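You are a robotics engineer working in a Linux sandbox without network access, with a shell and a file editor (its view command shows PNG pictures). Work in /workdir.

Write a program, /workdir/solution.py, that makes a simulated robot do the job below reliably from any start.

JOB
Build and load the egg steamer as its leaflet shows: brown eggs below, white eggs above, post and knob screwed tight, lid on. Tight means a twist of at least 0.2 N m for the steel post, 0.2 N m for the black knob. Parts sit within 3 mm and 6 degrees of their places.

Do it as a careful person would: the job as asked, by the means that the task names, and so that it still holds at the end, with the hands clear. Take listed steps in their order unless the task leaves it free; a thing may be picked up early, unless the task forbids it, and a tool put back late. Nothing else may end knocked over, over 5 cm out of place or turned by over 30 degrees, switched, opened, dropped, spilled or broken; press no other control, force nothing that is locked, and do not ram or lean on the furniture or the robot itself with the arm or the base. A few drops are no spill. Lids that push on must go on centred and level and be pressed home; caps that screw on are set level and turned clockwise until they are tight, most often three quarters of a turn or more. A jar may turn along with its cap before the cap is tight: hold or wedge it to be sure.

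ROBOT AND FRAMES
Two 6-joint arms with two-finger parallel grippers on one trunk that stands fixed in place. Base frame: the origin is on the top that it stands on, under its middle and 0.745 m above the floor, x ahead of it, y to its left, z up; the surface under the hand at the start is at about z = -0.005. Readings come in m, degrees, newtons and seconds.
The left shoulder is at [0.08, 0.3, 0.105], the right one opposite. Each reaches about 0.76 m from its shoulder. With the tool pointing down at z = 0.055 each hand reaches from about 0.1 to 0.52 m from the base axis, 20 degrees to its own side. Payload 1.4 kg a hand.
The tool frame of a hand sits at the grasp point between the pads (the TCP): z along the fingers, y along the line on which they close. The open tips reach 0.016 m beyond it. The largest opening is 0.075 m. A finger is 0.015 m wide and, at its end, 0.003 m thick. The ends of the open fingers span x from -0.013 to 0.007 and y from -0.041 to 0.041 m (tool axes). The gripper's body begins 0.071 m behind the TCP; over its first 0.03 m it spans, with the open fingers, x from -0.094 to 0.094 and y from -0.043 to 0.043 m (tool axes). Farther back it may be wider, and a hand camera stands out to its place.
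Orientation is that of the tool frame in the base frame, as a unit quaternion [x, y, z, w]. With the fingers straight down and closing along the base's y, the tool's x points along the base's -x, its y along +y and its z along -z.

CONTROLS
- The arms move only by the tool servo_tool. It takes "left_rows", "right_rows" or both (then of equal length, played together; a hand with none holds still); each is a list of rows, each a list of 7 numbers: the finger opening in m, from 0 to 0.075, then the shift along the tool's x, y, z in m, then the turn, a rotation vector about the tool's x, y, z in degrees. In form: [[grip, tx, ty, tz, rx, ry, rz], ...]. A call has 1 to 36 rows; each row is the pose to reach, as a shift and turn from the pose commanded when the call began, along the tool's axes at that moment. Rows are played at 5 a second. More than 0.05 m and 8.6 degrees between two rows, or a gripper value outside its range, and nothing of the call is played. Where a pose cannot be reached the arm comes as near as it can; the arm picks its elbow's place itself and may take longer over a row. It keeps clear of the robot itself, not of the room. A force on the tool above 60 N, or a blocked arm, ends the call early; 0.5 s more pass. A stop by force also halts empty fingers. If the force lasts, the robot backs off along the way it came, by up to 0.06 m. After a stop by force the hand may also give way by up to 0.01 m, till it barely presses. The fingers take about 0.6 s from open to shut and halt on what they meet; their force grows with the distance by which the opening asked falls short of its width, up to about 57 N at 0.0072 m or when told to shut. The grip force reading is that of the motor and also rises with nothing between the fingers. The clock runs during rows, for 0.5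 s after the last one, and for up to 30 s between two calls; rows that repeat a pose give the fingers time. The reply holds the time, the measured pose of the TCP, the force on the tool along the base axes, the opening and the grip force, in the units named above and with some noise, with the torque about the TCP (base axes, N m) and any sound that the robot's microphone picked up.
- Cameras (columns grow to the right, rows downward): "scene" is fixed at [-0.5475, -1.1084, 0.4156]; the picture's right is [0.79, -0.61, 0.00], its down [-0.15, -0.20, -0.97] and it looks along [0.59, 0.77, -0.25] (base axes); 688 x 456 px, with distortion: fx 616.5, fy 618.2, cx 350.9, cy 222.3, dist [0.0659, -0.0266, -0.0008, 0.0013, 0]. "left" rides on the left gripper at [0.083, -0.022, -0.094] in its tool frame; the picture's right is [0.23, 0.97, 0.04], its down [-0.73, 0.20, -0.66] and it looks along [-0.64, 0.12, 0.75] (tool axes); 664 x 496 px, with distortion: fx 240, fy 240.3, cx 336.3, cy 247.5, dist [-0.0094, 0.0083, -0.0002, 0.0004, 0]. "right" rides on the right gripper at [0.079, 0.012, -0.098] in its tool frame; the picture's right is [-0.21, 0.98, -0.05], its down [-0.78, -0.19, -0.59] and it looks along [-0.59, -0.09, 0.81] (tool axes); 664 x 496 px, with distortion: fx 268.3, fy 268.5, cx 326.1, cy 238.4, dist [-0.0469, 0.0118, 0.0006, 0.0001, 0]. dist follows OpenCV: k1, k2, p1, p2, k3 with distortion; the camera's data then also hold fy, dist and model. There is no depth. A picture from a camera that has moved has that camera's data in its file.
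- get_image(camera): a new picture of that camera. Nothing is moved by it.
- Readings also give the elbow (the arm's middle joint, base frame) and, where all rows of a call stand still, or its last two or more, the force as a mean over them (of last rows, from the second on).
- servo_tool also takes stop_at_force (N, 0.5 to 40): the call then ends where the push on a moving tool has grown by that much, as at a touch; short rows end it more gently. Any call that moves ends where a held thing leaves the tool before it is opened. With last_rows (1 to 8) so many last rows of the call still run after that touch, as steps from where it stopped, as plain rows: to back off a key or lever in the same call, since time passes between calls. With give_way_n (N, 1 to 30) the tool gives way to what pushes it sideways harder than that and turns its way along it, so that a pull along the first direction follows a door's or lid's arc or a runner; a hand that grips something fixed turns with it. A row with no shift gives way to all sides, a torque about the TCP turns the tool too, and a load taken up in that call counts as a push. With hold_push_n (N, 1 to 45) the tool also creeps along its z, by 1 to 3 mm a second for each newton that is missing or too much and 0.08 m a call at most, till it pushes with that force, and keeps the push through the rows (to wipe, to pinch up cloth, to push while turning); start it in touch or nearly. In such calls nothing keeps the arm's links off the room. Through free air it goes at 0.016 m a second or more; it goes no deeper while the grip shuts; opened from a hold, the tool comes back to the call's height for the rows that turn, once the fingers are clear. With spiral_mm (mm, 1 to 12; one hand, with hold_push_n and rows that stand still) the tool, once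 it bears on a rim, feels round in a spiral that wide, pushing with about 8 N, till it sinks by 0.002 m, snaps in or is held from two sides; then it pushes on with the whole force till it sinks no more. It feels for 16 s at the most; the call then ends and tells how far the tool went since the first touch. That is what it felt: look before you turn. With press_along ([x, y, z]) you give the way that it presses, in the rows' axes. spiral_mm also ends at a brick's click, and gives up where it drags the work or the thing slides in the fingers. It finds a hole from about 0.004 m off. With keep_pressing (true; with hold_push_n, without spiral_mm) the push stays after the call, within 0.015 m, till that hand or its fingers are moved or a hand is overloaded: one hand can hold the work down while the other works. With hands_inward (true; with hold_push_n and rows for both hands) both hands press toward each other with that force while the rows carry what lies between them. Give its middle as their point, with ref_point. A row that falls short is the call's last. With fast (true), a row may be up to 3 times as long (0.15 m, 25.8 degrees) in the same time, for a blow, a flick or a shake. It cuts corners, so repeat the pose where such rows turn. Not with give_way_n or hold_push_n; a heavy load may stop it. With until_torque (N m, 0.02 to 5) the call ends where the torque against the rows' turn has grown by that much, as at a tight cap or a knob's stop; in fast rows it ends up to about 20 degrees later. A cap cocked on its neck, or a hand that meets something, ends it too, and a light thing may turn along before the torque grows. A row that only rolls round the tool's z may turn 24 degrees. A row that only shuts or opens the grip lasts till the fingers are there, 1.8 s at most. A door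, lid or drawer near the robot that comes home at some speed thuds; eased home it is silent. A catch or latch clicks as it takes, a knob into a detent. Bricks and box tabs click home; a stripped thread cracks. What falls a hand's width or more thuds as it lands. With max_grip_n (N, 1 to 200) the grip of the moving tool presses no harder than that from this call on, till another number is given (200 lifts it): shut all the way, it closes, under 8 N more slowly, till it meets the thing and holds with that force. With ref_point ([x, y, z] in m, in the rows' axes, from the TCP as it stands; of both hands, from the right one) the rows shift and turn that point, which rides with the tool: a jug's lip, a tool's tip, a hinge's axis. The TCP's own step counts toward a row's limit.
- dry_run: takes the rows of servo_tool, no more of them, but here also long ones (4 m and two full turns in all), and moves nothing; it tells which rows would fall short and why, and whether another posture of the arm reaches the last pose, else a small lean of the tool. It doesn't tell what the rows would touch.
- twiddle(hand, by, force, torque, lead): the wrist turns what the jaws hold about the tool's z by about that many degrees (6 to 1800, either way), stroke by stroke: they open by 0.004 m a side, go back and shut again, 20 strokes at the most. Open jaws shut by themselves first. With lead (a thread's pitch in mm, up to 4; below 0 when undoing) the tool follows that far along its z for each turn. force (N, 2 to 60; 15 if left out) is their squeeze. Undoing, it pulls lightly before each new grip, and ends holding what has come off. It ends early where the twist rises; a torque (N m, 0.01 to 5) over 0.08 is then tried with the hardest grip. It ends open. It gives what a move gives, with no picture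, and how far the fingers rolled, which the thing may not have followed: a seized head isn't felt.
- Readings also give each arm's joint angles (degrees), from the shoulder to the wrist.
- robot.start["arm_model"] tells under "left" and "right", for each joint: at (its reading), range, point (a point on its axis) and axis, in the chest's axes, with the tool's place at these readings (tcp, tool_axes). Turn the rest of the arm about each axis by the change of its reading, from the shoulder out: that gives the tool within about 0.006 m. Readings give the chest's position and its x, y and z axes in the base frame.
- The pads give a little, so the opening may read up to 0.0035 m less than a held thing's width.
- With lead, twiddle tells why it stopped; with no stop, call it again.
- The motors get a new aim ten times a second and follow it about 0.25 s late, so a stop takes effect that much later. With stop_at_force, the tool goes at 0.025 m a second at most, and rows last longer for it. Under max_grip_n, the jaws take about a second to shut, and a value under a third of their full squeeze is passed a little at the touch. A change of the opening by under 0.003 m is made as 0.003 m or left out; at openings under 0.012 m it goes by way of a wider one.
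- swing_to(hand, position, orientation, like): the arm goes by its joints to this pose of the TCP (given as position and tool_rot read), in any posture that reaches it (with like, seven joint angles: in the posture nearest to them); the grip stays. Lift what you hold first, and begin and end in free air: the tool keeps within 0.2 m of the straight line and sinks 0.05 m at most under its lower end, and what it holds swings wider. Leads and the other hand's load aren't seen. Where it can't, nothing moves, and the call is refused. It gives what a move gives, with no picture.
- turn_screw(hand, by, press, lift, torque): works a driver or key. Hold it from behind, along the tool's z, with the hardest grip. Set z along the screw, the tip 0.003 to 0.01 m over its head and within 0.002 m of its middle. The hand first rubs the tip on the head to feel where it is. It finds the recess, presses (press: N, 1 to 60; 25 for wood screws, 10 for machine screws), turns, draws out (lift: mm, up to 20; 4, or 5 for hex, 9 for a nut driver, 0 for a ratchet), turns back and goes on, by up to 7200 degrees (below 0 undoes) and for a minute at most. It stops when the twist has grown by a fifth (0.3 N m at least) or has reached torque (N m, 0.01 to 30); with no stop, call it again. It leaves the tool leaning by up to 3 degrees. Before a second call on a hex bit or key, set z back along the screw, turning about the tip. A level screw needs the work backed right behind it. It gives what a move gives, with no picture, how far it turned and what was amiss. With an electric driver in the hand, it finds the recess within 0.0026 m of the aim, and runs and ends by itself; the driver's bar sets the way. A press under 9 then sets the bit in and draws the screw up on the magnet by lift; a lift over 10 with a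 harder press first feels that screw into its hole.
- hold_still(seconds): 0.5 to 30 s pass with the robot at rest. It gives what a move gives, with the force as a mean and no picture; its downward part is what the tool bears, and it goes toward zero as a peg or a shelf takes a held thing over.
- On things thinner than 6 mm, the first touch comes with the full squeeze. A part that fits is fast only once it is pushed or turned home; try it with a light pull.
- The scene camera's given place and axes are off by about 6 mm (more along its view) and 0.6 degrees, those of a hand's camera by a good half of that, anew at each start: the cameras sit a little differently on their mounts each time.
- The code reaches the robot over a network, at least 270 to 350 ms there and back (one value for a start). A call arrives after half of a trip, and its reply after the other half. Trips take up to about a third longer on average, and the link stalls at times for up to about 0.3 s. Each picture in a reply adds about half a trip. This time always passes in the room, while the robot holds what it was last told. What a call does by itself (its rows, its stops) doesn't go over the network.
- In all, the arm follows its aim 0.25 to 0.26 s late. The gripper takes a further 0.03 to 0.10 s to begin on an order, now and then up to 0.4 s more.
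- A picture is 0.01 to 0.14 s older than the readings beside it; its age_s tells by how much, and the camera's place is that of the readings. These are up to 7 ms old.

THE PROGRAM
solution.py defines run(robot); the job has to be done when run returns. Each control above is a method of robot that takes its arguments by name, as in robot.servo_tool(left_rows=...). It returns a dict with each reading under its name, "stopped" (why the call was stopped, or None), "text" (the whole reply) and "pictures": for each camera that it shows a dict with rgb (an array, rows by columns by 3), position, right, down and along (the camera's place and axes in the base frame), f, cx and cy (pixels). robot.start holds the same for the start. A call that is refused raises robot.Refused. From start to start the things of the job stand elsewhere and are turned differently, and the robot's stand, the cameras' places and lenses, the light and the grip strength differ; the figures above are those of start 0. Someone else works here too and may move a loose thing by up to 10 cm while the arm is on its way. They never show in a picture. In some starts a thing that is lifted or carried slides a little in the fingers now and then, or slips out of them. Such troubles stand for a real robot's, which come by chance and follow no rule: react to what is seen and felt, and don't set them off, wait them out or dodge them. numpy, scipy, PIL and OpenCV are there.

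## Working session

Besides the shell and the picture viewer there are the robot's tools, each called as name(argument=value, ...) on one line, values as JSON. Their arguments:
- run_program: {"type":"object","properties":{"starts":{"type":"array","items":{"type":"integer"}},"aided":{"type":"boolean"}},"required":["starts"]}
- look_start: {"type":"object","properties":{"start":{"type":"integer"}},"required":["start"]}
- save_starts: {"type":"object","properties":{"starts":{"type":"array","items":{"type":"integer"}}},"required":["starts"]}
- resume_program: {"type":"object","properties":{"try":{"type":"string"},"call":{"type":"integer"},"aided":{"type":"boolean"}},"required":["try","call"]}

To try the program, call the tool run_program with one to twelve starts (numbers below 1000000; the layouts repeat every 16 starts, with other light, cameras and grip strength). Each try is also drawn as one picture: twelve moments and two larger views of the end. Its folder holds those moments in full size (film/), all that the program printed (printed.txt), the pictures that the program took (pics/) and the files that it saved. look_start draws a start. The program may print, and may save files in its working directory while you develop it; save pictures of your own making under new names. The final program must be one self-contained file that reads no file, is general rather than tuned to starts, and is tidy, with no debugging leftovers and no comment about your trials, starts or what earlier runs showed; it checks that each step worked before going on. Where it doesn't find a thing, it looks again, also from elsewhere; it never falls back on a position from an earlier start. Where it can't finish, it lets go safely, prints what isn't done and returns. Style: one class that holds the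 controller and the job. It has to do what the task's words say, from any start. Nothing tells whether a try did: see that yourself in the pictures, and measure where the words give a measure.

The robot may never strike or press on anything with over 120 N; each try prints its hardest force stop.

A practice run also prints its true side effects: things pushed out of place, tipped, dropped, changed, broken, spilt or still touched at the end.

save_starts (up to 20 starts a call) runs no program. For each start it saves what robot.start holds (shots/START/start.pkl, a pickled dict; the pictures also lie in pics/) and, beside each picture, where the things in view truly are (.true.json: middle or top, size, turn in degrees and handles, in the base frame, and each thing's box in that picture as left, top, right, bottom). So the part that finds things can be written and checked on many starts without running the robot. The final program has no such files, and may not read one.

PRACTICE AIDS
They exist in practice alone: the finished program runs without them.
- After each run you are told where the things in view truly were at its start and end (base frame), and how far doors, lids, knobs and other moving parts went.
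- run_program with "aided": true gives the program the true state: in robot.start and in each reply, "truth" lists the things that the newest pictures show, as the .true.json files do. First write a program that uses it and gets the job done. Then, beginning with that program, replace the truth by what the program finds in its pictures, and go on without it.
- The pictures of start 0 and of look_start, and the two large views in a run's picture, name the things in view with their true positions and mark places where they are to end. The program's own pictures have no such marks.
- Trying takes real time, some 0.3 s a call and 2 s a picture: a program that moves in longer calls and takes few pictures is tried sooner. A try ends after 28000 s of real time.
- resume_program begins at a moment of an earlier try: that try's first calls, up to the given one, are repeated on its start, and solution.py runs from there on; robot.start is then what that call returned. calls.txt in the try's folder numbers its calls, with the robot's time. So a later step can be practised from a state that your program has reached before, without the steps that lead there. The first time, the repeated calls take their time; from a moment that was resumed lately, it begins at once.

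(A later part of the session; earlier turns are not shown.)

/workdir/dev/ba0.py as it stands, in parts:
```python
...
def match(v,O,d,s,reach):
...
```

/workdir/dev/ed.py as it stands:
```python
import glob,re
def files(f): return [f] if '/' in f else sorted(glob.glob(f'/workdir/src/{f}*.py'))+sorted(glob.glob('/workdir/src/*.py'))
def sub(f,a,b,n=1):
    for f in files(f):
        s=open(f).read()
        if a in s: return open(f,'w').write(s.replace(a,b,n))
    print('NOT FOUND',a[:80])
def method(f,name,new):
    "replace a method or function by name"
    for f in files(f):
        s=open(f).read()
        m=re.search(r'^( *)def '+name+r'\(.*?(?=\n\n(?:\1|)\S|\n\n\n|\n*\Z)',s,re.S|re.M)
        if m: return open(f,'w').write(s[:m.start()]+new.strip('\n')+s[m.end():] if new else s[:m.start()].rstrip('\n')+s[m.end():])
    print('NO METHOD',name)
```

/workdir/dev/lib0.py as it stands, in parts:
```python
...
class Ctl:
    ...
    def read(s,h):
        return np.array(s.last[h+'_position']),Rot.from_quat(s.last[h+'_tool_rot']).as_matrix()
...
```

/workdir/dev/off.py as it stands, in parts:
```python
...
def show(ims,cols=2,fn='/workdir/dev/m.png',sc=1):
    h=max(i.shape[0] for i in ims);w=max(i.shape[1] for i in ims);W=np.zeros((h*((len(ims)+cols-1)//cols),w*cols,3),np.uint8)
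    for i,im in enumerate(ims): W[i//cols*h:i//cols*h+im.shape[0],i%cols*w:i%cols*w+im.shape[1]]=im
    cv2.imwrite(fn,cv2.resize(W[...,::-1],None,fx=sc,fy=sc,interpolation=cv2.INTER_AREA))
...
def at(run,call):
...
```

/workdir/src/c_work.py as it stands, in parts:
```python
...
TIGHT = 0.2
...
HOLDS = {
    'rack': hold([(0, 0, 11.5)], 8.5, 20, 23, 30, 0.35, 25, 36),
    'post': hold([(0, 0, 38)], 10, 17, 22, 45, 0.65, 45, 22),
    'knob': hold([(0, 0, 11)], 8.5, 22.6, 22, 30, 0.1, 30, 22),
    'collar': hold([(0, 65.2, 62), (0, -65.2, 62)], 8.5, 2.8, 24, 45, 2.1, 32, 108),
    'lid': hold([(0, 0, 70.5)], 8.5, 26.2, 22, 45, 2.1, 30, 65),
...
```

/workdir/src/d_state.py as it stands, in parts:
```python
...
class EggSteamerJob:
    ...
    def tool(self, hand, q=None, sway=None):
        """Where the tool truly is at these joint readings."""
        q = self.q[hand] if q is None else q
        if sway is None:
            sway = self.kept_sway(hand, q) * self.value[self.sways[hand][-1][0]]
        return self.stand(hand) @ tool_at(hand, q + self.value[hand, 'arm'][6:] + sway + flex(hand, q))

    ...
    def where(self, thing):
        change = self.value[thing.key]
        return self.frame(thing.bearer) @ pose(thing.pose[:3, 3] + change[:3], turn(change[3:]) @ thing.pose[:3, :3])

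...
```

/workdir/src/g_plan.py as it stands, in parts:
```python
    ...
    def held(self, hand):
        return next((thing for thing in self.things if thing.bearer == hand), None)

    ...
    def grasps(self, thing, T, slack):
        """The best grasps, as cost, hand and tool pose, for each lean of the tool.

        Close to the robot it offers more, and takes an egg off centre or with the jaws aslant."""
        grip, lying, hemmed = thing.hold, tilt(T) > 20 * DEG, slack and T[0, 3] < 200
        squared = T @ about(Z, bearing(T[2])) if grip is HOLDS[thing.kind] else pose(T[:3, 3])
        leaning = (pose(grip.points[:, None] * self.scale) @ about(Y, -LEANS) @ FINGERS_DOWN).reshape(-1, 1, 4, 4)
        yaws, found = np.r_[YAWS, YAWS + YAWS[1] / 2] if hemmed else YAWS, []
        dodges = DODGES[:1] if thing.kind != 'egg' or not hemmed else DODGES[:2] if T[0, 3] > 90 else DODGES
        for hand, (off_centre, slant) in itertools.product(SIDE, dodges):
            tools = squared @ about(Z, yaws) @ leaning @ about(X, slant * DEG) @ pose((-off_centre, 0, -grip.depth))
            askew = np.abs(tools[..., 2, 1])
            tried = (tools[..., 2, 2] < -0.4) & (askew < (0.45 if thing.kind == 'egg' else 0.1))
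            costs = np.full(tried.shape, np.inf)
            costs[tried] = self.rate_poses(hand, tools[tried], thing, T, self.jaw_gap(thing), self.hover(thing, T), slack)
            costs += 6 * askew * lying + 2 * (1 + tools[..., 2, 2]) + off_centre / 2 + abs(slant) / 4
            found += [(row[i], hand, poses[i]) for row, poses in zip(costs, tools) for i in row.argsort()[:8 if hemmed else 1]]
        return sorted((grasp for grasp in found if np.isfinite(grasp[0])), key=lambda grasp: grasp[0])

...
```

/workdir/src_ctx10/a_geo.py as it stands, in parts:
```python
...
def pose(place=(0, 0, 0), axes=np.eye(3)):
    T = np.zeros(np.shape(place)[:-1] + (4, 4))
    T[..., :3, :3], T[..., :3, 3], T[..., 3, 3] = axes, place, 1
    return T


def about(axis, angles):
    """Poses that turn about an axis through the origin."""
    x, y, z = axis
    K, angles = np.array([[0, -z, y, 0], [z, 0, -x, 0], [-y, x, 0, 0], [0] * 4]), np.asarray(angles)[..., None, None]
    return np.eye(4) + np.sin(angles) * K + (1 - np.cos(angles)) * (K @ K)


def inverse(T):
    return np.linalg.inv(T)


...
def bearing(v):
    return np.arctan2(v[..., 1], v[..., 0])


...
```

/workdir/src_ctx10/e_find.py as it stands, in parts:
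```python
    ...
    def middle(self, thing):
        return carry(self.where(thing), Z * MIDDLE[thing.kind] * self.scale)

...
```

```bash
cd /workdir; cat src/f_move.py; cat dev/sl.py; cat dev/x4.py
```

```text
    # ------------------------------------------------------------ moving

    def start_motion(self):
        self.aim, self.jaws, self.adrift = dict(self.q), dict(self.opening), {}
        self.ways, self.sag = ({hand: np.zeros(6) for hand in SIDE} for _ in range(2))
        self.random = np.random.default_rng(0)
        self.forget_mishaps()
        self.set_clutter(np.full(TABLE_GRID.shape[:2], 70.))
        for hand in SIDE:
            self.rest(hand)

    def forget_mishaps(self):
        """Drops the extra distance kept from the robot's body, the postures that are shunned and what dry runs told."""
        self.caution = 0
        self.barred, self.asked = ({hand: [] for hand in SIDE} for _ in range(2))

    def command(self, control, **arguments):
        self.take_reading(getattr(self.robot, control)(**arguments))
        return self.reading

    def rest(self, hand):
        """Puts the command where the arm is, so that it is known again and presses on nothing."""
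        self.aim[hand] = np.clip(self.q[hand] + self.sag[hand], JOINT_LOW, JOINT_HIGH)
        self.ways[hand], self.adrift[hand], T = np.zeros(6), False, tool_at(hand, self.aim[hand])
        try:
            self.command('swing_to', hand=hand, position=(T[:3, 3] / 1000).tolist(),
                         orientation=Rotation.from_matrix(T[:3, :3]).as_quat().tolist())
        except self.robot.Refused:
            note('ADRIFT')
            self.adrift[hand] = True

    def rows(self, hand, aims):
        moves = [untwist(T) for T in inverse(tool_at(hand, self.aim[hand])) @ tool_at(hand, np.array(aims))]
        for last, move in zip(moves, moves[1:]):
            if last[3:] @ move[3:] < -4:
                move[3:] -= 2 * np.pi * unit(move[3:])
        return [np.r_[np.clip(self.jaws[hand], 0, 75) / 1000, move[:3] / 1000, move[3:] / DEG].tolist() for move in moves]

    def send(self, hand, aims, **options):
        """Plays joint commands as rows. Gives what stopped them, if anything did."""
        steps = [self.aim[hand]]
        for aim in np.clip(aims, JOINT_LOW, JOINT_HIGH):
            move = untwist(inverse(tool_at(hand, steps[-1])) @ tool_at(hand, aim))
            count = 1 + int(max(np.linalg.norm(move[:3]) / 42, np.linalg.norm(move[3:]) / (8 * DEG)))
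            steps += list(np.linspace(steps[-1], aim, count + 1)[1:])
        for part in np.array_split(steps[1:], 1 + len(steps) // 36):
            reply = self.command('servo_tool', **{hand + '_rows': self.rows(hand, part)}, **options)
            self.aim[hand] = part[-1]
            trouble = cut_short(reply)
            if trouble:
                note('STOPPED', self.q[hand] / DEG, self.q[OTHER[hand]] / DEG)
                self.rest(hand)
                if reply['stopped'] or 'meet' in trouble or np.abs(self.q[hand] - part[-1]).max() > 12 * DEG:
                    return trouble
        return ''

    def play(self, hand, aims, **options):
        """Plays joint commands. It cuts short an end that the robot's guard bars, and backs off if it is stopped."""
        way, trouble = np.vstack([self.aim[hand], aims]), self.send(hand, aims, **options)
        if 'meet' in trouble and np.abs(self.q[hand] - way[-1]).max() < 10 * DEG:
            trouble = self.send(hand, way[-1:], **options)
        if trouble:
            reached = np.abs(way - self.q[hand]).max(1).argmin()
            self.send(hand, way[max(reached - 4, 0):max(reached, 1)][::-1])
            self.caution += 3 * ('meet' in trouble)
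            self.give_up(hand, f'was stopped: {trouble}')

    def give_up(self, hand, reason):
        self.barred[hand].append(self.q[hand])
        raise RuntimeError(f'the {hand} hand {reason}')

    def aims(self, hand, path, push=0):
        """Joint commands that lead through these readings, allowing for friction, the load and a push down in newtons."""
        aims, last, load = [], self.q[hand], self.held(hand)
        weight = load.weight if load else 0
        centre = carry(inverse(self.tool(hand)), self.middle(load)) if load else np.zeros(3)
        for q in path:
            moving, J = np.abs(q - last) > 0.5 * DEG, jacobian(hand, q)
            self.ways[hand], last = np.where(moving, np.sign(q - last), self.ways[hand]), np.where(moving, q, last)
            torques = (weight - push) * J[2] + weight * np.cross(tool_at(hand, q)[:3, :3] @ centre, Z) @ J[3:]
            aims.append(q + self.sag[hand] + self.ways[hand] * DRAG + torques / STIFFNESS)
        return aims

    def trace(self, hand, path, push=0):
        self.play(hand, self.aims(hand, path, push))
        if np.abs(self.q[hand] - path[-1]).max() > 9 * DEG:
            self.rest(hand)
            self.give_up(hand, 'did not get where it was sent')

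    def glide(self, hand, T, step=8, push=0):
        """Moves the tool straight to a pose; gives how far it ends from there."""
        here = self.tool(hand)
        move = untwist(inverse(here) @ T)
        count = 1 + int(max(np.linalg.norm(move[:3]) / step, np.linalg.norm(move[3:]) / (4 * DEG)))
        self.trace(hand, self.joints(hand, np.array([here @ twist(move * (i + 1) / count) for i in range(count)])), push)
        note('glide', self.tool(hand)[:3, 3] - T[:3, 3], 'dq', (self.q[hand] - self.joints(hand, T)) / DEG, 'F', self.reading[hand + '_contact_force'])
        return self.tool(hand)[:3, 3] - T[:3, 3]

    def approach(self, hand, T):
        """Comes down on a pose with a run-up of every joint, so that friction always holds each back the same way."""
        q, run_up, load = self.joints(hand, T), RUN_UP.copy(), self.held(hand)
        J, lever = jacobian(hand, q), (self.where(load) - self.tool(hand))[:3, 3] if load else np.zeros(3)
        drift = (J[:3] + np.cross(J[3:], lever, axis=0))[:2]
        run_up[3:5] = np.clip(np.linalg.solve(drift[:, 3:5], -drift @ run_up), -4 * DEG, 4 * DEG)
        self.trace(hand, q + np.outer([1, 1, 0.65, 0.3, 0], run_up))
        note('approach', self.tool(hand)[:3, 3] - T[:3, 3], 'dq', (self.q[hand] - q) / DEG, 'sag', self.sag[hand] / DEG, 'F', self.reading[hand + '_contact_force'])
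        return self.tool(hand)[:3, 3] - T[:3, 3]

    def settle(self, hand, T, within=0.6):
        """Brings the tool to a pose in free air and learns how far the joints fall short there."""
        sag = self.sag[hand]
        for _ in range(5):
            miss = self.approach(hand, T)
            if miss[2] > 2.5 and self.reading[hand + '_contact_force'][2] > 8:
                self.sag[hand] = sag
                self.give_up(hand, 'touches something')
            self.sag[hand] = np.clip(self.sag[hand] + 0.85 * (self.joints(hand, T) - self.q[hand]), -2 * DEG, 2 * DEG)
            if level(miss) < within and abs(miss[2]) < 2 * within:
                break

    def weigh(self, hand, T):
        """Learns the weight of a hand's load from how far it draws the tool below a pose in free air."""
        load, rise = self.held(hand), jacobian(hand, self.q[hand])[2]
        for _ in range(4):
            miss = self.approach(hand, T)[2]
            load.weight = np.clip(load.weight - 0.9 * miss / (rise @ (rise / STIFFNESS)), 0, 10)
            note('WEIGHT', load.name, load.weight, miss)
            if abs(miss) < 4:
                break

    def set_jaws(self, hand, opening, force=200):
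        self.jaws[hand] = opening
        self.play(hand, [self.aim[hand]] * 3, max_grip_n=force)

    def shut(self, hand, force=200):
        """Closes the jaws slowly till they touch, so that nothing is jolted, and then squeezes."""
        note('before', p := self.tool(hand)[:3, 3])
        self.set_jaws(hand, 0, 5)
        note('touch', self.opening[hand], self.reading[hand + '_grip_force'], self.tool(hand)[:3, 3] - p)
        self.set_jaws(hand, 0, force)
        note('squeeze', self.opening[hand], self.reading[hand + '_grip_force'], self.tool(hand)[:3, 3] - p)

    def let_go(self, hand, opening):
        """Takes the strain off the arm, so that it doesn't jump, and opens the jaws."""
        self.ways[hand] = np.zeros(6)
        self.trace(hand, [self.q[hand]] * 2)
        self.set_jaws(hand, opening)

    def lead(self, hand, goal):
        self.trace(hand, [*self.find_path(hand, goal), goal])
        if self.adrift[hand]:
            self.rest(hand)

    def parked(self, hand):
        return np.abs(self.q[hand] - parking(hand))[1:].max() < 5 * DEG

    def park(self, hand):
        if not self.parked(hand):
            self.lead(hand, parking(hand))

    def make_way(self, hand, goal):
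        """Gets the other arm out of a hand's way to a posture."""
        other, waiting = OTHER[hand], parking(OTHER[hand], tool_at(hand, goal)[:3, 3])
        if np.abs(self.q[other] - waiting).max() > 5 * DEG:
            if self.parked(other):
                self.park(hand)
            self.lead(other, waiting)

    def travel(self, hand, goal):
        self.make_way(hand, goal)
        self.lead(hand, goal)
exec(open('off.py').read())
import re
for f in sorted(glob.glob('/workdir/runs/*/notes.txt')):
    L=open(f).read().splitlines();g=p=''
    for i,l in enumerate(L):
        if ' gripped ' in l[:16]:
            g=l
            if 'egg' in p and 'rack' not in p and float(l.split()[3])>47 and abs(float(l.split()[2])/float(l.split()[3])*48-41.6)>2 and float(l.split()[2])>0 and 'RELAY' in p: print('  oblique',f.split('/')[-2],p,g)
        if ' PICK ' in l[:12]: p=l
        if ' STOPPED ' in l[:16] and 'left the tool' in L[i-1] and 'egg' in p and 'rack' not in p:
            q=np.array([float(x) for x in re.findall(r'-?\d+\.\d*',l)[:6]])*DEG
            print(f.split('/')[-2],p,'|',g,'| z %.0f'%tool_at('left',q)[2,3],re.findall(r"'heard': '(\w+)'",L[i-1]))
def experiment(robot):
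    import glob
    if robot.start['time_s']>1:
        c=[f for f in glob.glob('/workdir/runs/*/job_*_t%.1f.pkl'%robot.start['time_s'])]
        job=load(robot,sorted(c)[-1])
    else:
        job=EggSteamerJob(robot);job.done=0
    def keep():
        job.command('hold_still',seconds=.5)
        save(job,'%02d_c%d_t%.1f'%(job.done,CALLS[0],job.reading['time_s']))
    for name,f,*a in job.steps()[job.done:]:
        note('STEP',name,job.reading['time_s'],time.strftime('%X'),'MB',__import__('resource').getrusage(0).ru_maxrss//1024,'cpu',time.process_time())
        if not job.attempt(f,*a): print('FAILED',name);break
        job.done+=1;keep()
    job.attempt(job.stand_clear)
```

```bash
cd /workdir; grep -v -E 'ASKED|EXTRA|EGGS' runs/059_start520/notes.txt | sed -n 683,716p | cut -c1-420; sed -n 410,420p runs/059_start520/calls.txt | cut -c1-400; cat dev/off.py; cat dev/devtail.py
```

```text
394 STEP a brown egg 866.70 17:23:13 MB 320 cpu 127.99
394 path 0 1233.03 True True
401 PICK brown egg left 16.92 lean 111.74 RELAY
401 path 0 423.18 True True
403  sight brown egg 0.30 1.00 1.00 1.98
403 look left [True]
403   est brown egg [217.31 404.86  19.16] z0 19.2 tilt 97.3 true ([220.0, 407.0, 20.0], 96, 52.0, [-13.0, 52.0])
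403 path 0 190.79 True True
405  sight brown egg 0.30 1.00 1.00 1.56
405 look left [True]
405   est brown egg [217.05 404.87  19.37] z0 19.4 tilt 97.1 true ([220.0, 407.0, 20.0], 96, 52.0, [-13.0, 52.0])
406 approach [1.17 0.78 1.4 ] dq [ 0.31 -0.15 -0.2  -0.2   0.37  0.46] sag [-0.02  0.2  -0.12 -0.64  0.02 -0.03] F [-0.5, 0.2, 1.7]
407 glide [ 0.64  0.42 -0.55] dq [ 0.24  0.23 -0.02 -0.23  0.23 -0.02] F [0.7, 1.1, 1.7]
408 approach [ 1.16 -0.47 -0.99] dq [-0.16 -0.09  0.31 -0.51  0.1  -0.32] sag [-0.28  0.33  0.05 -0.47 -0.29 -0.42] F [0.1, 0.1, 1.5]
409 approach [ 0.08 -0.16  0.21] dq [-0.21  0.19 -0.16  0.21 -0.21 -0.27] sag [-0.15  0.4  -0.22 -0.04 -0.38 -0.15] F [0.7, 1.5, 1.7]
410  sight brown egg 0.30 0.98 1.00 2.55
410 look left [True]
410   est brown egg [217.35 404.69  19.17] z0 19.2 tilt 97.1 true ([220.0, 407.0, 20.0], 96, 52.0, [-13.0, 52.0])
411 approach [-0.61  0.06  0.47] dq [-0.03  0.17 -0.23  0.36 -0.14  0.07] sag [ 0.03  0.25 -0.08 -0.21 -0.2   0.09] F [-0.8, 1.6, 1.1]
411 before [216.36 401.88  26.01]
412 touch 49.70 6.70 [ 0.11  0.76 -1.5 ]
413 squeeze 49.50 14.80 [ 0.21  0.77 -1.5 ]
413 gripped 49.50 48.20 14.80
414 glide [-0.5   0.23 -1.62] dq [ 0.15 -0.07  0.41 -0.41  0.04  0.17] F [-0.3, 1.1, -3.2]
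415  sight brown egg 0.30 0.97 0.67 3.50
415 look left [True]
415   est brown egg [216.45 405.26  65.39] z0 65.4 tilt 97.1 true ([219.0, 407.0, 65.0], 96, 51.0, [33.0, 98.0])
415 path 0 2067.80 True True
416 STOPPED [ 22.78 -29.15 132.47  53.96 -16.67 -45.03] [-60.85 -32.37 100.81  85.96  -0.22  -0.65]
418 TROUBLE the left hand was stopped: stopped in row 7 (left hand): the held thing left the tool; the commanded pose is now the measured one 
420 path 0 133.37 True True
421 RELOCATE brown egg [222.57 408.17  -2.09] 0
421 path 0 183.65 True True
423 path 11 302.27 True True
410 932.7 s get_image
411 934.8 s servo_tool
412 937.8 s servo_tool
413 939.2 s servo_tool
414 941.4 s servo_tool
415 941.8 s get_image
416 945.7 s servo_tool
417 946.7 s swing_to
418 948.5 s servo_tool
419 949.8 s servo_tool
420 951.4 s servo_tool
"offline harness"
import pickle,glob,sys,time,os
for f in sorted(glob.glob('/workdir/src/[a-c]_*.py')): exec(open(f).read())
exec(''.join(open(f).read() for f in sorted(glob.glob('/workdir/src/[d-x]_*.py'))))
if not hasattr(EggSteamerJob,'start_motion'): EggSteamerJob.start_motion=lambda s:None
np.set_printoptions(precision=2,suppress=True,linewidth=200)
def show(ims,cols=2,fn='/workdir/dev/m.png',sc=1):
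    h=max(i.shape[0] for i in ims);w=max(i.shape[1] for i in ims);W=np.zeros((h*((len(ims)+cols-1)//cols),w*cols,3),np.uint8)
    for i,im in enumerate(ims): W[i//cols*h:i//cols*h+im.shape[0],i%cols*w:i%cols*w+im.shape[1]]=im
    cv2.imwrite(fn,cv2.resize(W[...,::-1],None,fx=sc,fy=sc,interpolation=cv2.INTER_AREA))
KIND={'steamer base':'base','egg rack':'rack','glass collar':'collar','glass lid':'lid','brown egg':'egg','white egg':'egg','black knob':'knob','steel post':'post'}
RUNS=sorted([f.split('/')[-2] for f in glob.glob('/workdir/runs/00[789]_*/log.pkl')],key=lambda r:int(r.split('start')[1]))
def replay(run):
    st,log=pickle.load(open(f'/workdir/runs/{run}/log.pkl','rb'))
    rb=SimpleNamespace(start=st);job=EggSteamerJob(rb);V=[];truth={}
    def gen():
        for n,k,r,cmd in log:
            if 'left_position' in r: job.take_reading(r)
            for c in r['pictures']:
                rb.get_image=lambda camera:r
                v=job.view(c);v.truth=r.get('truth') or [];yield v
    return job,gen()
def alltruth(V):
    T=[]
    for v in V[::-1]:
        for o in v.truth:
            if o['name'] in KIND and not any(p['name']==o['name'] and np.hypot(*np.subtract(p['centre'],o['centre'])[:2])<.02 for p in T): T.append(o)
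    return T
def overlay(job,v,k=1,things=None,gamma=.8):
    im=cv2.resize((255*(np.asarray(v.picture['rgb'])/255)**gamma).astype(np.uint8),None,fx=k,fy=k,interpolation=cv2.INTER_CUBIC)
    cs=cv2.findContours(cv2.resize(v.free.astype(np.uint8),None,fx=k,fy=k),cv2.RETR_LIST,cv2.CHAIN_APPROX_NONE)[0];cv2.drawContours(im,cs,-1,(0,90,255),1)
    for t in job.things if things is None else things:
        M=inverse(job.camera(v))@job.where(t);L=job.visible_lines(v,t)(M,job.scale)
        for p in project(v,carry(M,L[:,:3]*job.scale)): cv2.circle(im,tuple((((p+.5)*k-.5)*16).astype(int)),14,(0,255,0),-1,cv2.LINE_AA,4)
    return im if v.camera=='scene' else np.ascontiguousarray(im[::-1,::-1])
VERB=[1]
def note(*a):
    if VERB[0]: print(*['%.2f'%x if isinstance(x,(float,np.floating)) else x for x in a])
def prep(run):
    job,V=replay(run);V=list(V);T=alltruth(V);job.S=[v for v in V if v.camera=='scene'];V=[v for v in V if v.camera!='scene']
    for h in SIDE:
        for w in(75,0): job.sight_fingers([v for v in V if v.camera==h and abs(v.opening-w)<1])
    for v in V: v.free=gripper_mask(v,job.lens_mount(v.camera),v.opening)
    return job,V,T
def cached(s):
    job=EggSteamerJob.__new__(EggSteamerJob);job.__dict__=pickle.load(open(f'/workdir/dev/cache/{s}.pkl','rb'));job.set_clutter(job.clutter)
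    for h in SIDE: job.q[h]=parking(h);job.aim[h]=job.q[h]
    return job
import json
from PIL import Image
def at(run,call):
    "job state just before the picture of this call is used, and the view"
    d,c,sway,truth=pickle.load(open(f'/workdir/runs/{run}/st/%03d.pkl'%call,'rb'))
    j=EggSteamerJob.__new__(EggSteamerJob);j.__dict__=d
    F=sorted(glob.glob(f'/workdir/runs/{run}/pics/*.png'),key=lambda f:int(f.split('/')[-1].split('_')[0]));C=calls(run)
    f=F[C.index(call)-len(C)];assert c in f
    P=json.load(open(f[:-3]+'json'));P['rgb']=np.array(Image.open(f).convert('RGB'));v=make_view(c,P)
    v.q,v.sway,v.opening=j.q[c],sway,j.opening[c];v.free=gripper_mask(v,j.lens_mount(c),v.opening);v.truth=truth;v.call=call
    return j,v
def calls(run): return sorted(int(f.split('/')[-1][:-4]) for f in glob.glob(f'/workdir/runs/{run}/st/*.pkl'))
def why(job,hand,tool,thing,opening=40,lift=22):
    q=job.joints(hand,raised(tool,np.array([0,1.])*lift));p,r=job.body(hand,q,opening);o=[t for t in job.things if t is not thing]
    j=np.minimum(q-JOINT_LOW,JOINT_HIGH-q).min(0).argmin();g=job.robot_gap(hand,q,p,True)-r
    return 'lee %.0f(j%d) things %.0f robot %.0f(b%d) clut %.0f table %.0f'%(leeway(q).min(),j+1,(job.gap_to(o,p)-r).min(),g.min(),g.min(0).argmin()-len(r),(job.clutter_gap(p)-r).min(),(p[...,2]-job.table-r).min()),leeway(q).min()
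def tour_views(run,j):
    n=lambda f:int(f.split('/')[-1].split('_')[0]);V=[]
    for f in [f for f in sorted(glob.glob(f'/workdir/runs/{run}/pics/*.png'),key=n) if n(f)>0 and 'scene' not in f][:18]:
        c='left' if 'left' in f else 'right';P=json.load(open(f[:-3]+'json'));P['rgb']=np.array(Image.open(f).convert('RGB'));v=make_view(c,P)
        v.q=joints_for(c,v.given@inverse(j.mount[c]));v.opening=SURVEY[len(V)%9][-1];v.free=gripper_mask(v,j.lens_mount(c),v.opening);V.append(v)
    return V
def jobfile(f):
    j=EggSteamerJob.__new__(EggSteamerJob);j.__dict__=pickle.load(open(f,'rb'));return j

# ---- dev only
import pickle,os,time,sys,traceback
np.set_printoptions(precision=2,suppress=True,linewidth=220)
LOG=open('notes.txt','w');CALLS=[0];TRUTH={};JOB=[None]
def note(*a):
    print(CALLS[0],*['%.2f'%x if isinstance(x,(float,np.floating)) else x for x in a],file=LOG,flush=True)
class Spy:
    def __init__(s,r): s.r=r;s.start=r.start;s.Refused=r.Refused
    def __getattr__(s,n):
        def f(**k):
            CALLS[0]+=1
            r=getattr(s.r,n)(**k);s.last=r
            if r.get('truth'):
                H=[t.name for t in JOB[0].things if t.bearer in list(SIDE)] if JOB[0] else []
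                if len(r['truth'])==len(TRUTH.get('t',[])) and n!='get_image':
                    for a,b in zip(TRUTH['t'],r['truth']):
                        d=np.subtract(b['centre'],a['centre'])*1000
                        if a['name']==b['name'] and a['name'] not in H and 3.5<np.hypot(*d[:2])<120: note('MOVED',a['name'],a['centre'],d,b.get('tilt'))
                TRUTH['t']=r['truth']
                if JOB[0] and len(JOB[0].seated('brown egg'))==3:
                    e=[o['tilt'] for o in r['truth'] if o['name']=='brown egg'];w=[o['tilt'] for o in r['truth'] if o['name']=='white egg']
                    b=[(o['centre'][:2],o['foot_top_z']) for o in r['truth'] if o['name']=='steamer base'];k=[o['centre'][:2] for o in r['truth'] if o['name']=='egg rack' and o['centre'][2]>.08]
                    note('EGGS',e,w,[o['yaw'] for o in r['truth'] if o['name']=='brown egg'],b,k)
            extra={a:b for a,b in r.items() if a not in('text','truth','pictures','time_s') and not a.startswith(('left_','right_','chest','left joints','right joints')) and b}
            if extra: note('EXTRA',n,extra)
            return r
        return f
def true_of(job,t):
    c=[o for o in TRUTH.get('t',[]) if o['name']==t.name]
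    if not c: return None
    o=min(c,key=lambda o:np.linalg.norm(np.multiply(o['centre'],1000)-job.middle(t)))
    return [round(x*1000,1) for x in o['centre']],o['tilt'],o['yaw'],[round(x*1000,1) for x in o['foot_top_z']]
def screw_truth(job,t):
    a,b=true_of(job,t),true_of(job,job.base)
    return a and b and ('rel',(a[2]-b[2])%360,'z',a[3][0],'base',b[0][:2],b[2])
def tell(job,*ts):
    for t in ts: note('  est',t.name,job.middle(t),'z0 %.1f tilt %.1f'%(job.where(t)[2,3],tilt(job.where(t))/DEG),'true',true_of(job,t))
def save(job,tag):
    d={k:v for k,v in job.__dict__.items() if k not in('robot','clutter_gaps','reading','latest','first_views')};d['first_views']={h:SimpleNamespace(**{k:x for k,x in v.__dict__.items() if k in('camera','focus','centre','lens','free')}) for h,v in job.first_views.items()};d['calls']=CALLS[0]
    pickle.dump(d,open(f'job_{tag}.pkl','wb'));note('SAVED',tag)
def load(robot,path):
    job=EggSteamerJob.__new__(EggSteamerJob);job.__dict__=pickle.load(open(path,'rb'));job.robot=robot;job.__dict__.setdefault('casts',{h:np.ones(3) for h in SIDE});job.set_clutter(job.clutter);job.take_reading(robot.start);CALLS[0]=job.calls
    return job
def overlay(job,v,k=2,gamma=.8):
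    im=cv2.resize((255*(np.asarray(v.picture['rgb'])/255)**gamma).astype(np.uint8),None,fx=k,fy=k,interpolation=cv2.INTER_CUBIC)
    for t in job.things:
        M=inverse(job.camera(v))@job.where(t);L=job.visible_lines(v,t)(M,job.scale)
        for p in project(v,carry(M,L[:,:3]*job.scale)): cv2.circle(im,tuple((((p+.5)*k-.5)*16).astype(int)),18,(0,255,0),-1,cv2.LINE_AA,4)
    return im if v.camera=='scene' else np.ascontiguousarray(im[::-1,::-1])
_view,_look=EggSteamerJob.view,EggSteamerJob.look
LAST=[None]
def view(s,c):
    LAST[0]=v=_view(s,c);JOB[0]=s;v.call=CALLS[0]
    if c in SIDE:
        d=untwist(inverse(tool_at(c,v.q)@s.mount[c])@v.given)
        if np.abs(d[3:]).max()>.25*DEG: note('CREEP',d[:3],d[3:]/DEG)
    if s.things:
        d={k:x for k,x in s.__dict__.items() if k not in('robot','clutter_gaps','reading','clutter','first_views','latest')}
        os.makedirs('st',exist_ok=True);pickle.dump((d,c,getattr(v,'sway',0),TRUTH.get('t')),open('st/%03d.pkl'%CALLS[0],'wb'))
    return v
def show_view(s,v):
    os.makedirs('ov',exist_ok=True);cv2.imwrite('ov/%03d.jpg'%v.call,overlay(s,v)[...,::-1]);return 'ov %d'%v.call
def look(s,h,*ts,**k):
    r=_look(s,h,*ts,**k);note('look',h,r);tell(s,*ts)
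    os.makedirs('ov',exist_ok=True);cv2.imwrite('ov/%03d.jpg'%CALLS[0],overlay(s,LAST[0])[...,::-1])
    return r
EggSteamerJob.view,EggSteamerJob.look=view,look
def run(robot):
    try: experiment(Spy(robot))
    except Exception:
        note(traceback.format_exc());print(traceback.format_exc().splitlines()[-1])
```

```bash
cd /workdir/dev; export OMP_NUM_THREADS=1 OPENBLAS_NUM_THREADS=1; python3 sl.py; ls ../runs/059_start520/ov | sed -n 1,200p | tr '\n' ' '
```

```text
  oblique 024_start51 692 PICK white egg right 21.26 lean 108.71 RELAY 704 gripped 52.50 48.23 6.20
032_start94 767 PICK white egg left 0.23 lean 24.00  | 777 gripped 45.50 45.58 6.50 | z 145 ['crash']
  oblique 038_start104 325 PICK brown egg left 18.17 lean 111.67 RELAY 337 gripped 47.10 48.20 14.80
  oblique 053_start403 762 PICK white egg right 16.48 lean 95.73 RELAY 773 gripped 51.00 48.23 16.10
  oblique 054_start499 801 PICK white egg right 20.18 lean 107.98 RELAY 814 gripped 50.50 48.15 14.30
  oblique 055_start499 617 PICK white egg right 20.79 lean 100.04 RELAY 630 gripped 50.80 48.30 15.80
  oblique 058_start499 613 PICK white egg right 20.71 lean 99.30 RELAY 624 gripped 50.80 48.25 15.30
  oblique 059_start515 676 PICK white egg right 21.74 lean 77.09 RELAY 688 gripped 53.60 48.28 15.20
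  oblique 059_start520 401 PICK brown egg left 16.92 lean 111.74 RELAY 413 gripped 49.50 48.20 14.80
059_start520 401 PICK brown egg left 16.92 lean 111.74 RELAY | 413 gripped 49.50 48.20 14.80 | z 102 ['crash']
044.jpg 046.jpg 050.jpg 055.jpg 057.jpg 061.jpg 069.jpg 074.jpg 076.jpg 080.jpg 085.jpg 087.jpg 090.jpg 101.jpg 103.jpg 107.jpg 112.jpg 115.jpg 1156.jpg 118.jpg 131.jpg 134.jpg 296.jpg 298.jpg 303.jpg 308.jpg 313.jpg 317.jpg 326.jpg 330.jpg 332.jpg 336.jpg 341.jpg 343.jpg 349.jpg 366.jpg 368.jpg 376.jpg 381.jpg 383.jpg 386.jpg 393.jpg 403.jpg 405.jpg 410.jpg 415.jpg 986.jpg 
```

```bash
cd /workdir/dev; export OMP_NUM_THREADS=1 OPENBLAS_NUM_THREADS=1; cat > t1.py <<'E'
exec(open('off.py').read())
ims=[cv2.imread(f'/workdir/runs/059_start520/ov/{c}.jpg')[...,::-1] for c in (403,405,410,415)]
show(ims,2,sc=.5)
j,v=at('059_start520',415)
e=j.held('left');G=inverse(j.where(e))@j.tool('left')
print(G, j.scale)
print('angle closing dir vs egg axis',np.degrees(np.arccos(abs(G[2,1]))))
for t in j.things: print(t.name,j.middle(t),t.bearer if isinstance(t.bearer,str) else t.bearer.name)
E
python3 t1.py; grep -n -i egg ../src/b_shapes.py
```

```text
[[ 0.48 -0.11  0.87 -5.12]
 [ 0.72  0.62 -0.32  1.63]
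 [-0.51  0.78  0.38 -2.02]
 [ 0.    0.    0.    1.  ]] 1.004189825779093
angle closing dir vs egg axis 39.107579170153414
steamer base [ 232.86 -106.62   17.94] table
egg rack [ 232.28 -106.76   36.75] steamer base
glass collar [ 412.87 -121.68   36.04] table
brown egg [ 268.78 -110.1    51.32] egg rack
brown egg [217.03 -73.53  51.6 ] egg rack
brown egg [216.85 404.92  65.75] left
glass lid [ 369.93 -346.86   36.05] table
white egg [354.64 -43.38  18.17] table
black knob [  91.5  -488.14    9.93] table
steel post [ 232.86 -106.63   80.67] steamer base
white egg [128.65 184.08  25.56] table
egg rack [505.61 149.65   1.62] table
white egg [461.61  26.88  24.69] table
5:KIT = {'egg rack': 2, 'glass collar': 1, 'glass lid': 1, 'brown egg': 3, 'white egg': 3, 'black knob': 1, 'steel post': 1}
29:    'egg': dict(rings=[], flanks=[], solids=[(0, 18.5, -13, 10), (0, 13, -21, 19)]),
31:MIDDLE = {'base': 20, 'rack': 5, 'post': 35, 'knob': 12, 'collar': 38, 'lid': 38, 'egg': 0}
32:EXTENT = {'base': 90, 'rack': 60, 'post': 42, 'knob': 17, 'collar': 71, 'lid': 71, 'egg': 27}
33:EGG_SUPPORT = np.array([24.1, -0.47, 3.1, 0.47, -0.22])
58:def egg_reach(cosine):
59:    """How far an egg reaches from its middle in a direction with this cosine to its axis."""
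60:    return np.polynomial.chebyshev.chebval(cosine, EGG_SUPPORT)
63:def egg_outline(eye, count=60):
69:        sine = egg_reach(normals[:, 2:]) / max(distance, 40)
72:    points = egg_reach(up) * normals + (egg_reach(up + 1e-4) - egg_reach(up)) * 1e4 * (Z - up * normals)
95:    if kind == 'egg':
118:    if kind == 'egg':
119:        return egg_outline(eye)
127:        rest = pose(Z * egg_reach(-1)) if kind == 'egg' else pose()
129:    elif kind == 'egg':
130:        rest, headings = pose(Z * egg_reach(0), turn(Y * 90 * DEG)), range(0, 180, 30)
152:    if kind == 'egg':
```

View /workdir/dev/m.png

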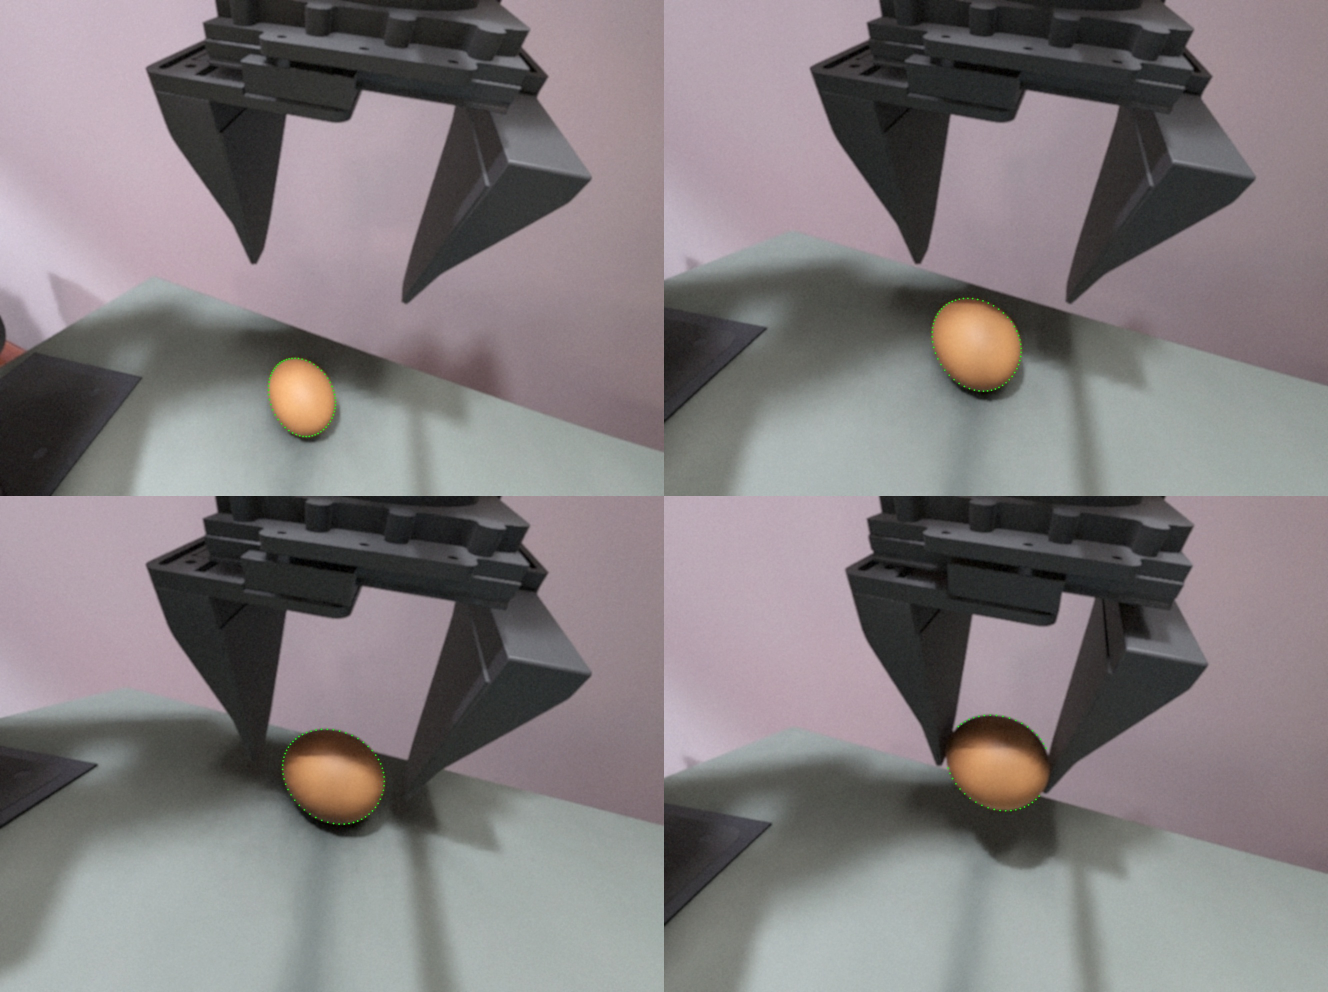

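```bash
cd /workdir; cp -r src src_ctx11; export OMP_NUM_THREADS=1 OPENBLAS_NUM_THREADS=1; PYTHONPATH=dev python3 - <<'E'
from ed import *
sub('g',"""        squared = T @ about(Z, bearing(T[2])) if grip is HOLDS[thing.kind] else pose(T[:3, 3])
""","""        squared = T @ about(Z, bearing(T[2])) if grip is HOLDS[thing.kind] else pose(T[:3, 3]) @ about(Z, bearing(T[:3, 2]))
""")
sub('g',"""            askew = np.abs(tools[..., 2, 1])
""","""            askew, endways = np.abs(tools[..., 2, 1]), np.abs(tools[..., :3, 1] @ T[:3, 2])
""")
sub('g',"""off_centre / 2 + abs(slant) / 4
""","""off_centre / 2 + endways * (19 - 15 * endways ** 2)
""")
sub('g','''        Close to the robot it offers more, and takes an egg off centre or with the jaws aslant."""''','''        Jaws that close square to the thing's axis hold best. Close to the robot an egg may be taken off centre or aslant."""''')
E
cd dev; cat > t2.py <<'E'
import glob,re,ast
for f in sorted(glob.glob('/workdir/runs/05[1-9]*/notes.txt')+glob.glob('/workdir/runs/04[5-9]*/notes.txt')):
    L=open(f).read().splitlines();out=[];e=None;lean=''
    for l in L:
        if ' EGGS ' in l[:12]: e=re.findall(r'\[[^\]]*\]',l)[0]
        if ' LEAN ' in l[:12] and not out: lean+=' '+' '.join(re.findall(r'\d+\.\d/\S+',l))+' |'
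        if ' STEP ' in l[:12] and e and any(k in l for k in('the collar','tightening the knob',"upper rack's holes",'the lid')): out.append(e.replace(' ',''))
    if out: print(f.split('/')[-2],lean,' '.join(out),e.replace(' ',''))
E
python3 t2.py
```

```text
051_start300  0.7/0 0.4/0 2.6/2 | [0,2,0] [0,2,0] [0,3,1] [0,3,1] [0,3,1]
051_start302  0.9/1 0.7/1 0.6/0 | [1,0,1] [1,0,1] [1,0,0] [1,0,0] [1,0,0]
051_start403  0.7/0 0.2/0 0.8/1 | [0,0,1] [0,0,1] [0,0,1] [0,0,1]
051_start404  1.6/2 1.9/2 0.4/0 | [2,0,2] [2,0,2] [2,0,2] [2,0,2] [2,0,2]
051_start406  1.0/0 6.9/7 5.3/5 | 1.2/0 1.5/1 0.3/0 | [1,0,0] [1,0,0] [2,0,0] [2,0,0] [2,0,0]
051_start409  0.9/1 3.0/3 0.2/0 | 0.4/1 0.1/0 1.5/2 | [2,0,1] [2,0,1] [2,0,1] [2,0,1] [2,0,1]
053_start403  0.2/1 3.4/2 1.8/1 | 0.3/1 0.6/1 0.3/1 | [0,0,1] [0,0,1]
054_start499  0.6/0 0.2/0 0.4/1 | [0,1,0] [0,1,0] [1,1,0] [1,1,0] [1,1,0]
054_start501  5.8/6 0.6/1 0.9/0 | 0.5/0 0.1/1 0.3/0 | [0,1,0] [1,1,0] [2,1,1] [2,1,1] [2,1,1]
054_start503  1.3/1 0.3/0 0.7/1 | [0,1,1] [0,1,1] [1,2,1] [1,2,1] [1,2,1]
054_start504  3.4/3 2.3/0 2.5/3 | 3.0/3 0.6/0 0.9/1 | [3,0,1] [3,0,1] [3,0,0] [3,0,0] [3,0,0]
054_start505  0.8/1 8.4/8 3.4/4 | 0.8/1 2.5/3 0.6/1 | [3,1,1] [3,1,1] [3,0,1] [3,0,1] [3,0,1]
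054_start509  0.6/0 0.5/0 0.0/0 | [0,0,0] [0,1,0] [0,1,1] [0,1,1] [0,1,1]
055_start499  0.3/1 2.2/0 2.4/2 | [0,1,2] [0,1,2] [1,1,2] [1,1,2] [1,1,2]
055_start512  0.9/0 0.6/0 0.5/0 | [0,0,0] [0,0,0] [0,1,0] [0,1,0] [0,1,0]
055_start513  1.4/1 0.8/0 0.4/1 | [0,1,1] [0,1,1] [1,1,1] [1,1,1] [1,1,1]
055_start514  0.3/0 0.5/0 0.3/0 | [0,0,0] [0,0,0] [0,1,0] [0,1,0] [0,1,0]
055_start523  1.2/1 5.6/6 0.8/0 | 1.0/1 1.1/0 2.1/3 | [0,3,1] [0,3,1] [0,3,2] [0,3,2] [0,3,2]
058_start499  1.2/1 0.7/1 1.1/0 | [0,1,1] [0,1,1] [0,1,1] [0,1,1] [0,1,1]
058_start527  0.2/0 1.3/1 1.4/1 | [1,1,0] [1,1,0] [1,2,0] [1,2,0] [1,2,0]
058_start543  0.8/1 0.4/0 0.9/1 | [1,0,1] [1,0,0] [1,0,0] [1,0,0] [1,0,0]
058_start559  0.1/0 0.5/0 0.3/0 | [0,0,0] [0,0,0] [0,0,0] [0,0,0] [0,0,0]
059_start515  0.4/1 0.6/0 0.6/0 | [0,1,0] [0,1,0] [0,1,0] [0,1,0] [0,1,0]
059_start519  0.5/0 0.8/0 0.4/0 | [0,0,0] [0,0,0] [0,0,0] [0,0,0] [0,0,0]
059_start521  1.0/1 1.7/2 0.4/0 | [2,1,0] [3,0,0] [5,1,1] [6,1,1] [6,1,1]
059_start527  1.4/1 0.6/0 0.2/0 | [0,0,1] [0,1,1] [0,0,1] [0,0,1] [0,0,1]
059_start575  4.5/4 0.6/0 3.4/4 | 0.4/0 0.5/1 1.4/1 | [1,1,0] [1,1,0] [1,2,0] [1,2,0] [1,2,0]
```

```bash
cd /workdir; python3 - <<'E'
import re
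L=open('runs/059_start521/notes.txt').read().splitlines();last=None;on=False
for l in L:
    if 'STEP the collar' in l: on=True
    if not on: continue
    if ' EGGS ' in l[:12]:
        e=re.findall(r'\[[^\]]*\]',l)[0]
        if e!=last: print(l[:130]);last=e
    elif re.match(r'\d+ (STEP|PECKS|TROUBLE|SPIN|TIGHT|STROKE|SHUT|MOVED|LEAN)',l): print(l[:170])
E
```

```text
394 STEP the collar 908.20 17:23:06 MB 333 cpu 109.57
395 EGGS [2, 1, 0] [0, 0, 0] [-94.0, -158.0, -56.0] [([0.212, 0.042], [-0.002, 0.062])] []
416 MOVED glass collar [0.521, -0.208, 0.04] [-4.  0.  0.] 0
434 PECKS glass collar 1
439 STEP the upper rack 1002.30 17:24:43 MB 333 cpu 117.59
462 PECKS egg rack 1
468 STEP setting the knob on the post 1062.00 17:25:46 MB 333 cpu 121.02
496 EGGS [2, 0, 0] [0, 0, 0] [-94.0, -158.0, -55.0] [([0.212, 0.041], [-0.002, 0.062])] [[0.211, 0.041]]
496 PECKS black knob 3
499 EGGS [3, 0, 0] [0, 0, 0] [-94.0, -158.0, -55.0] [([0.212, 0.041], [-0.002, 0.062])] [[0.211, 0.041]]
502 STEP tightening the knob 1130.70 17:26:54 MB 333 cpu 124.47
502 STROKE left 120.00 8.00
515 SPIN 120.00 9.00 [ 3.06  2.17 -0.87] ('rel', 106.0, 'z', 132.0, 'base', [212.0, 41.0], -24.0)
518 SPIN 120.00 10.30 [ 2.18  0.58 -0.93] ('rel', 347.0, 'z', 131.0, 'base', [212.0, 41.0], -24.0)
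521 SPIN 120.00 9.16 [ 2.94  0.38 -0.07] ('rel', 229.0, 'z', 131.0, 'base', [212.0, 41.0], -24.0)
524 SPIN 120.00 9.26 [ 3.13  2.03 -3.02] ('rel', 109.0, 'z', 131.0, 'base', [212.0, 41.0], -24.0)
527 SPIN 120.00 9.31 [ 2.19  0.87 -1.9 ] ('rel', 349.0, 'z', 130.0, 'base', [212.0, 41.0], -24.0)
530 SPIN 120.00 9.33 [ 3.33  0.8  -0.91] ('rel', 231.0, 'z', 130.0, 'base', [212.0, 41.0], -24.0)
533 SPIN 120.00 7.85 [ 1.91  1.89 -2.31] ('rel', 111.0, 'z', 130.0, 'base', [212.0, 41.0], -24.0)
536 SPIN 120.00 9.41 [ 2.41  1.44 -3.39] ('rel', 351.0, 'z', 129.0, 'base', [212.0, 41.0], -24.0)
539 SPIN 120.00 9.05 [ 2.3   1.17 -0.39] ('rel', 233.0, 'z', 129.0, 'base', [212.0, 41.0], -24.0)
542 SPIN 120.00 9.80 [ 1.59  2.41 -0.96] ('rel', 113.0, 'z', 129.0, 'base', [212.0, 41.0], -24.0)
545 EGGS [4, 1, 0] [0, 0, 0] [-94.0, -158.0, -55.0] [([0.212, 0.041], [-0.002, 0.062])] [[0.211, 0.041]]
545 SPIN 120.00 9.73 [ 2.4   2.47 -1.76] ('rel', 354.0, 'z', 128.0, 'base', [212.0, 41.0], -24.0)
548 SPIN 120.00 10.82 [ 2.87  1.27 -0.7 ] ('rel', 234.0, 'z', 128.0, 'base', [212.0, 42.0], -24.0)
551 SPIN 120.00 10.57 [ 3.53  0.96 -1.21] ('rel', 115.0, 'z', 127.0, 'base', [212.0, 41.0], -24.0)
554 SPIN 120.00 9.46 [ 2.35  0.92 -0.83] ('rel', 356.0, 'z', 127.0, 'base', [212.0, 41.0], -24.0)
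557 EGGS [4, 1, 1] [0, 0, 0] [-94.0, -158.0, -54.0] [([0.212, 0.042], [-0.002, 0.062])] [[0.211, 0.041]]
557 SPIN 120.00 11.26 [ 2.19  1.39 -1.53] ('rel', 237.0, 'z', 127.0, 'base', [212.0, 42.0], -24.0)
560 SPIN 120.00 12.02 [ 2.12  1.06 -0.87] ('rel', 117.0, 'z', 126.0, 'base', [212.0, 42.0], -24.0)
563 SPIN 120.00 9.74 [ 2.59  1.16 -2.07] ('rel', 357.0, 'z', 126.0, 'base', [212.0, 41.0], -24.0)
567 SPIN 96.37 13.83 [ 1.97  1.31 -2.34] ('rel', 261.0, 'z', 126.0, 'base', [212.0, 41.0], -24.0)
569 SHUT 24.40 47.80 [ 1.97  1.42 -2.36]
573 EGGS [5, 1, 1] [0, 0, 0] [-95.0, -159.0, -56.0] [([0.213, 0.042], [-0.002, 0.062])] [[0.212, 0.041]]
577 SHUT 24.40 46.90 [-0.01 -0.35 -0.76]
582 TIGHT black knob 0.30
583 STEP finding the upper rack's holes 1419.60 17:32:12 MB 333 cpu 126.39
597 STEP a white egg 1478.70 17:32:53 MB 333 cpu 132.27
662 STEP a white egg 1577.00 17:34:29 MB 333 cpu 150.89
695 STEP a white egg 1648.60 17:35:38 MB 333 cpu 164.88
726 EGGS [6, 1, 1] [2, 3, 2] [-95.0, -159.0, -56.0] [([0.213, 0.042], [-0.002, 0.062])] [[0.212, 0.041]]
729 STEP standing the white eggs upright 1714.60 17:36:46 MB 333 cpu 174.57
742 LEAN [1 2 4 4] 3.4/3 1.6/2 1.9/2 ov 733
790 LEAN [0 4 4 3] 2.7/2 2.3/2 2.4/2 ov 778
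791 STEP the lid 1900.90 17:38:52 MB 333 cpu 185.64
825 PECKS glass lid 1
```

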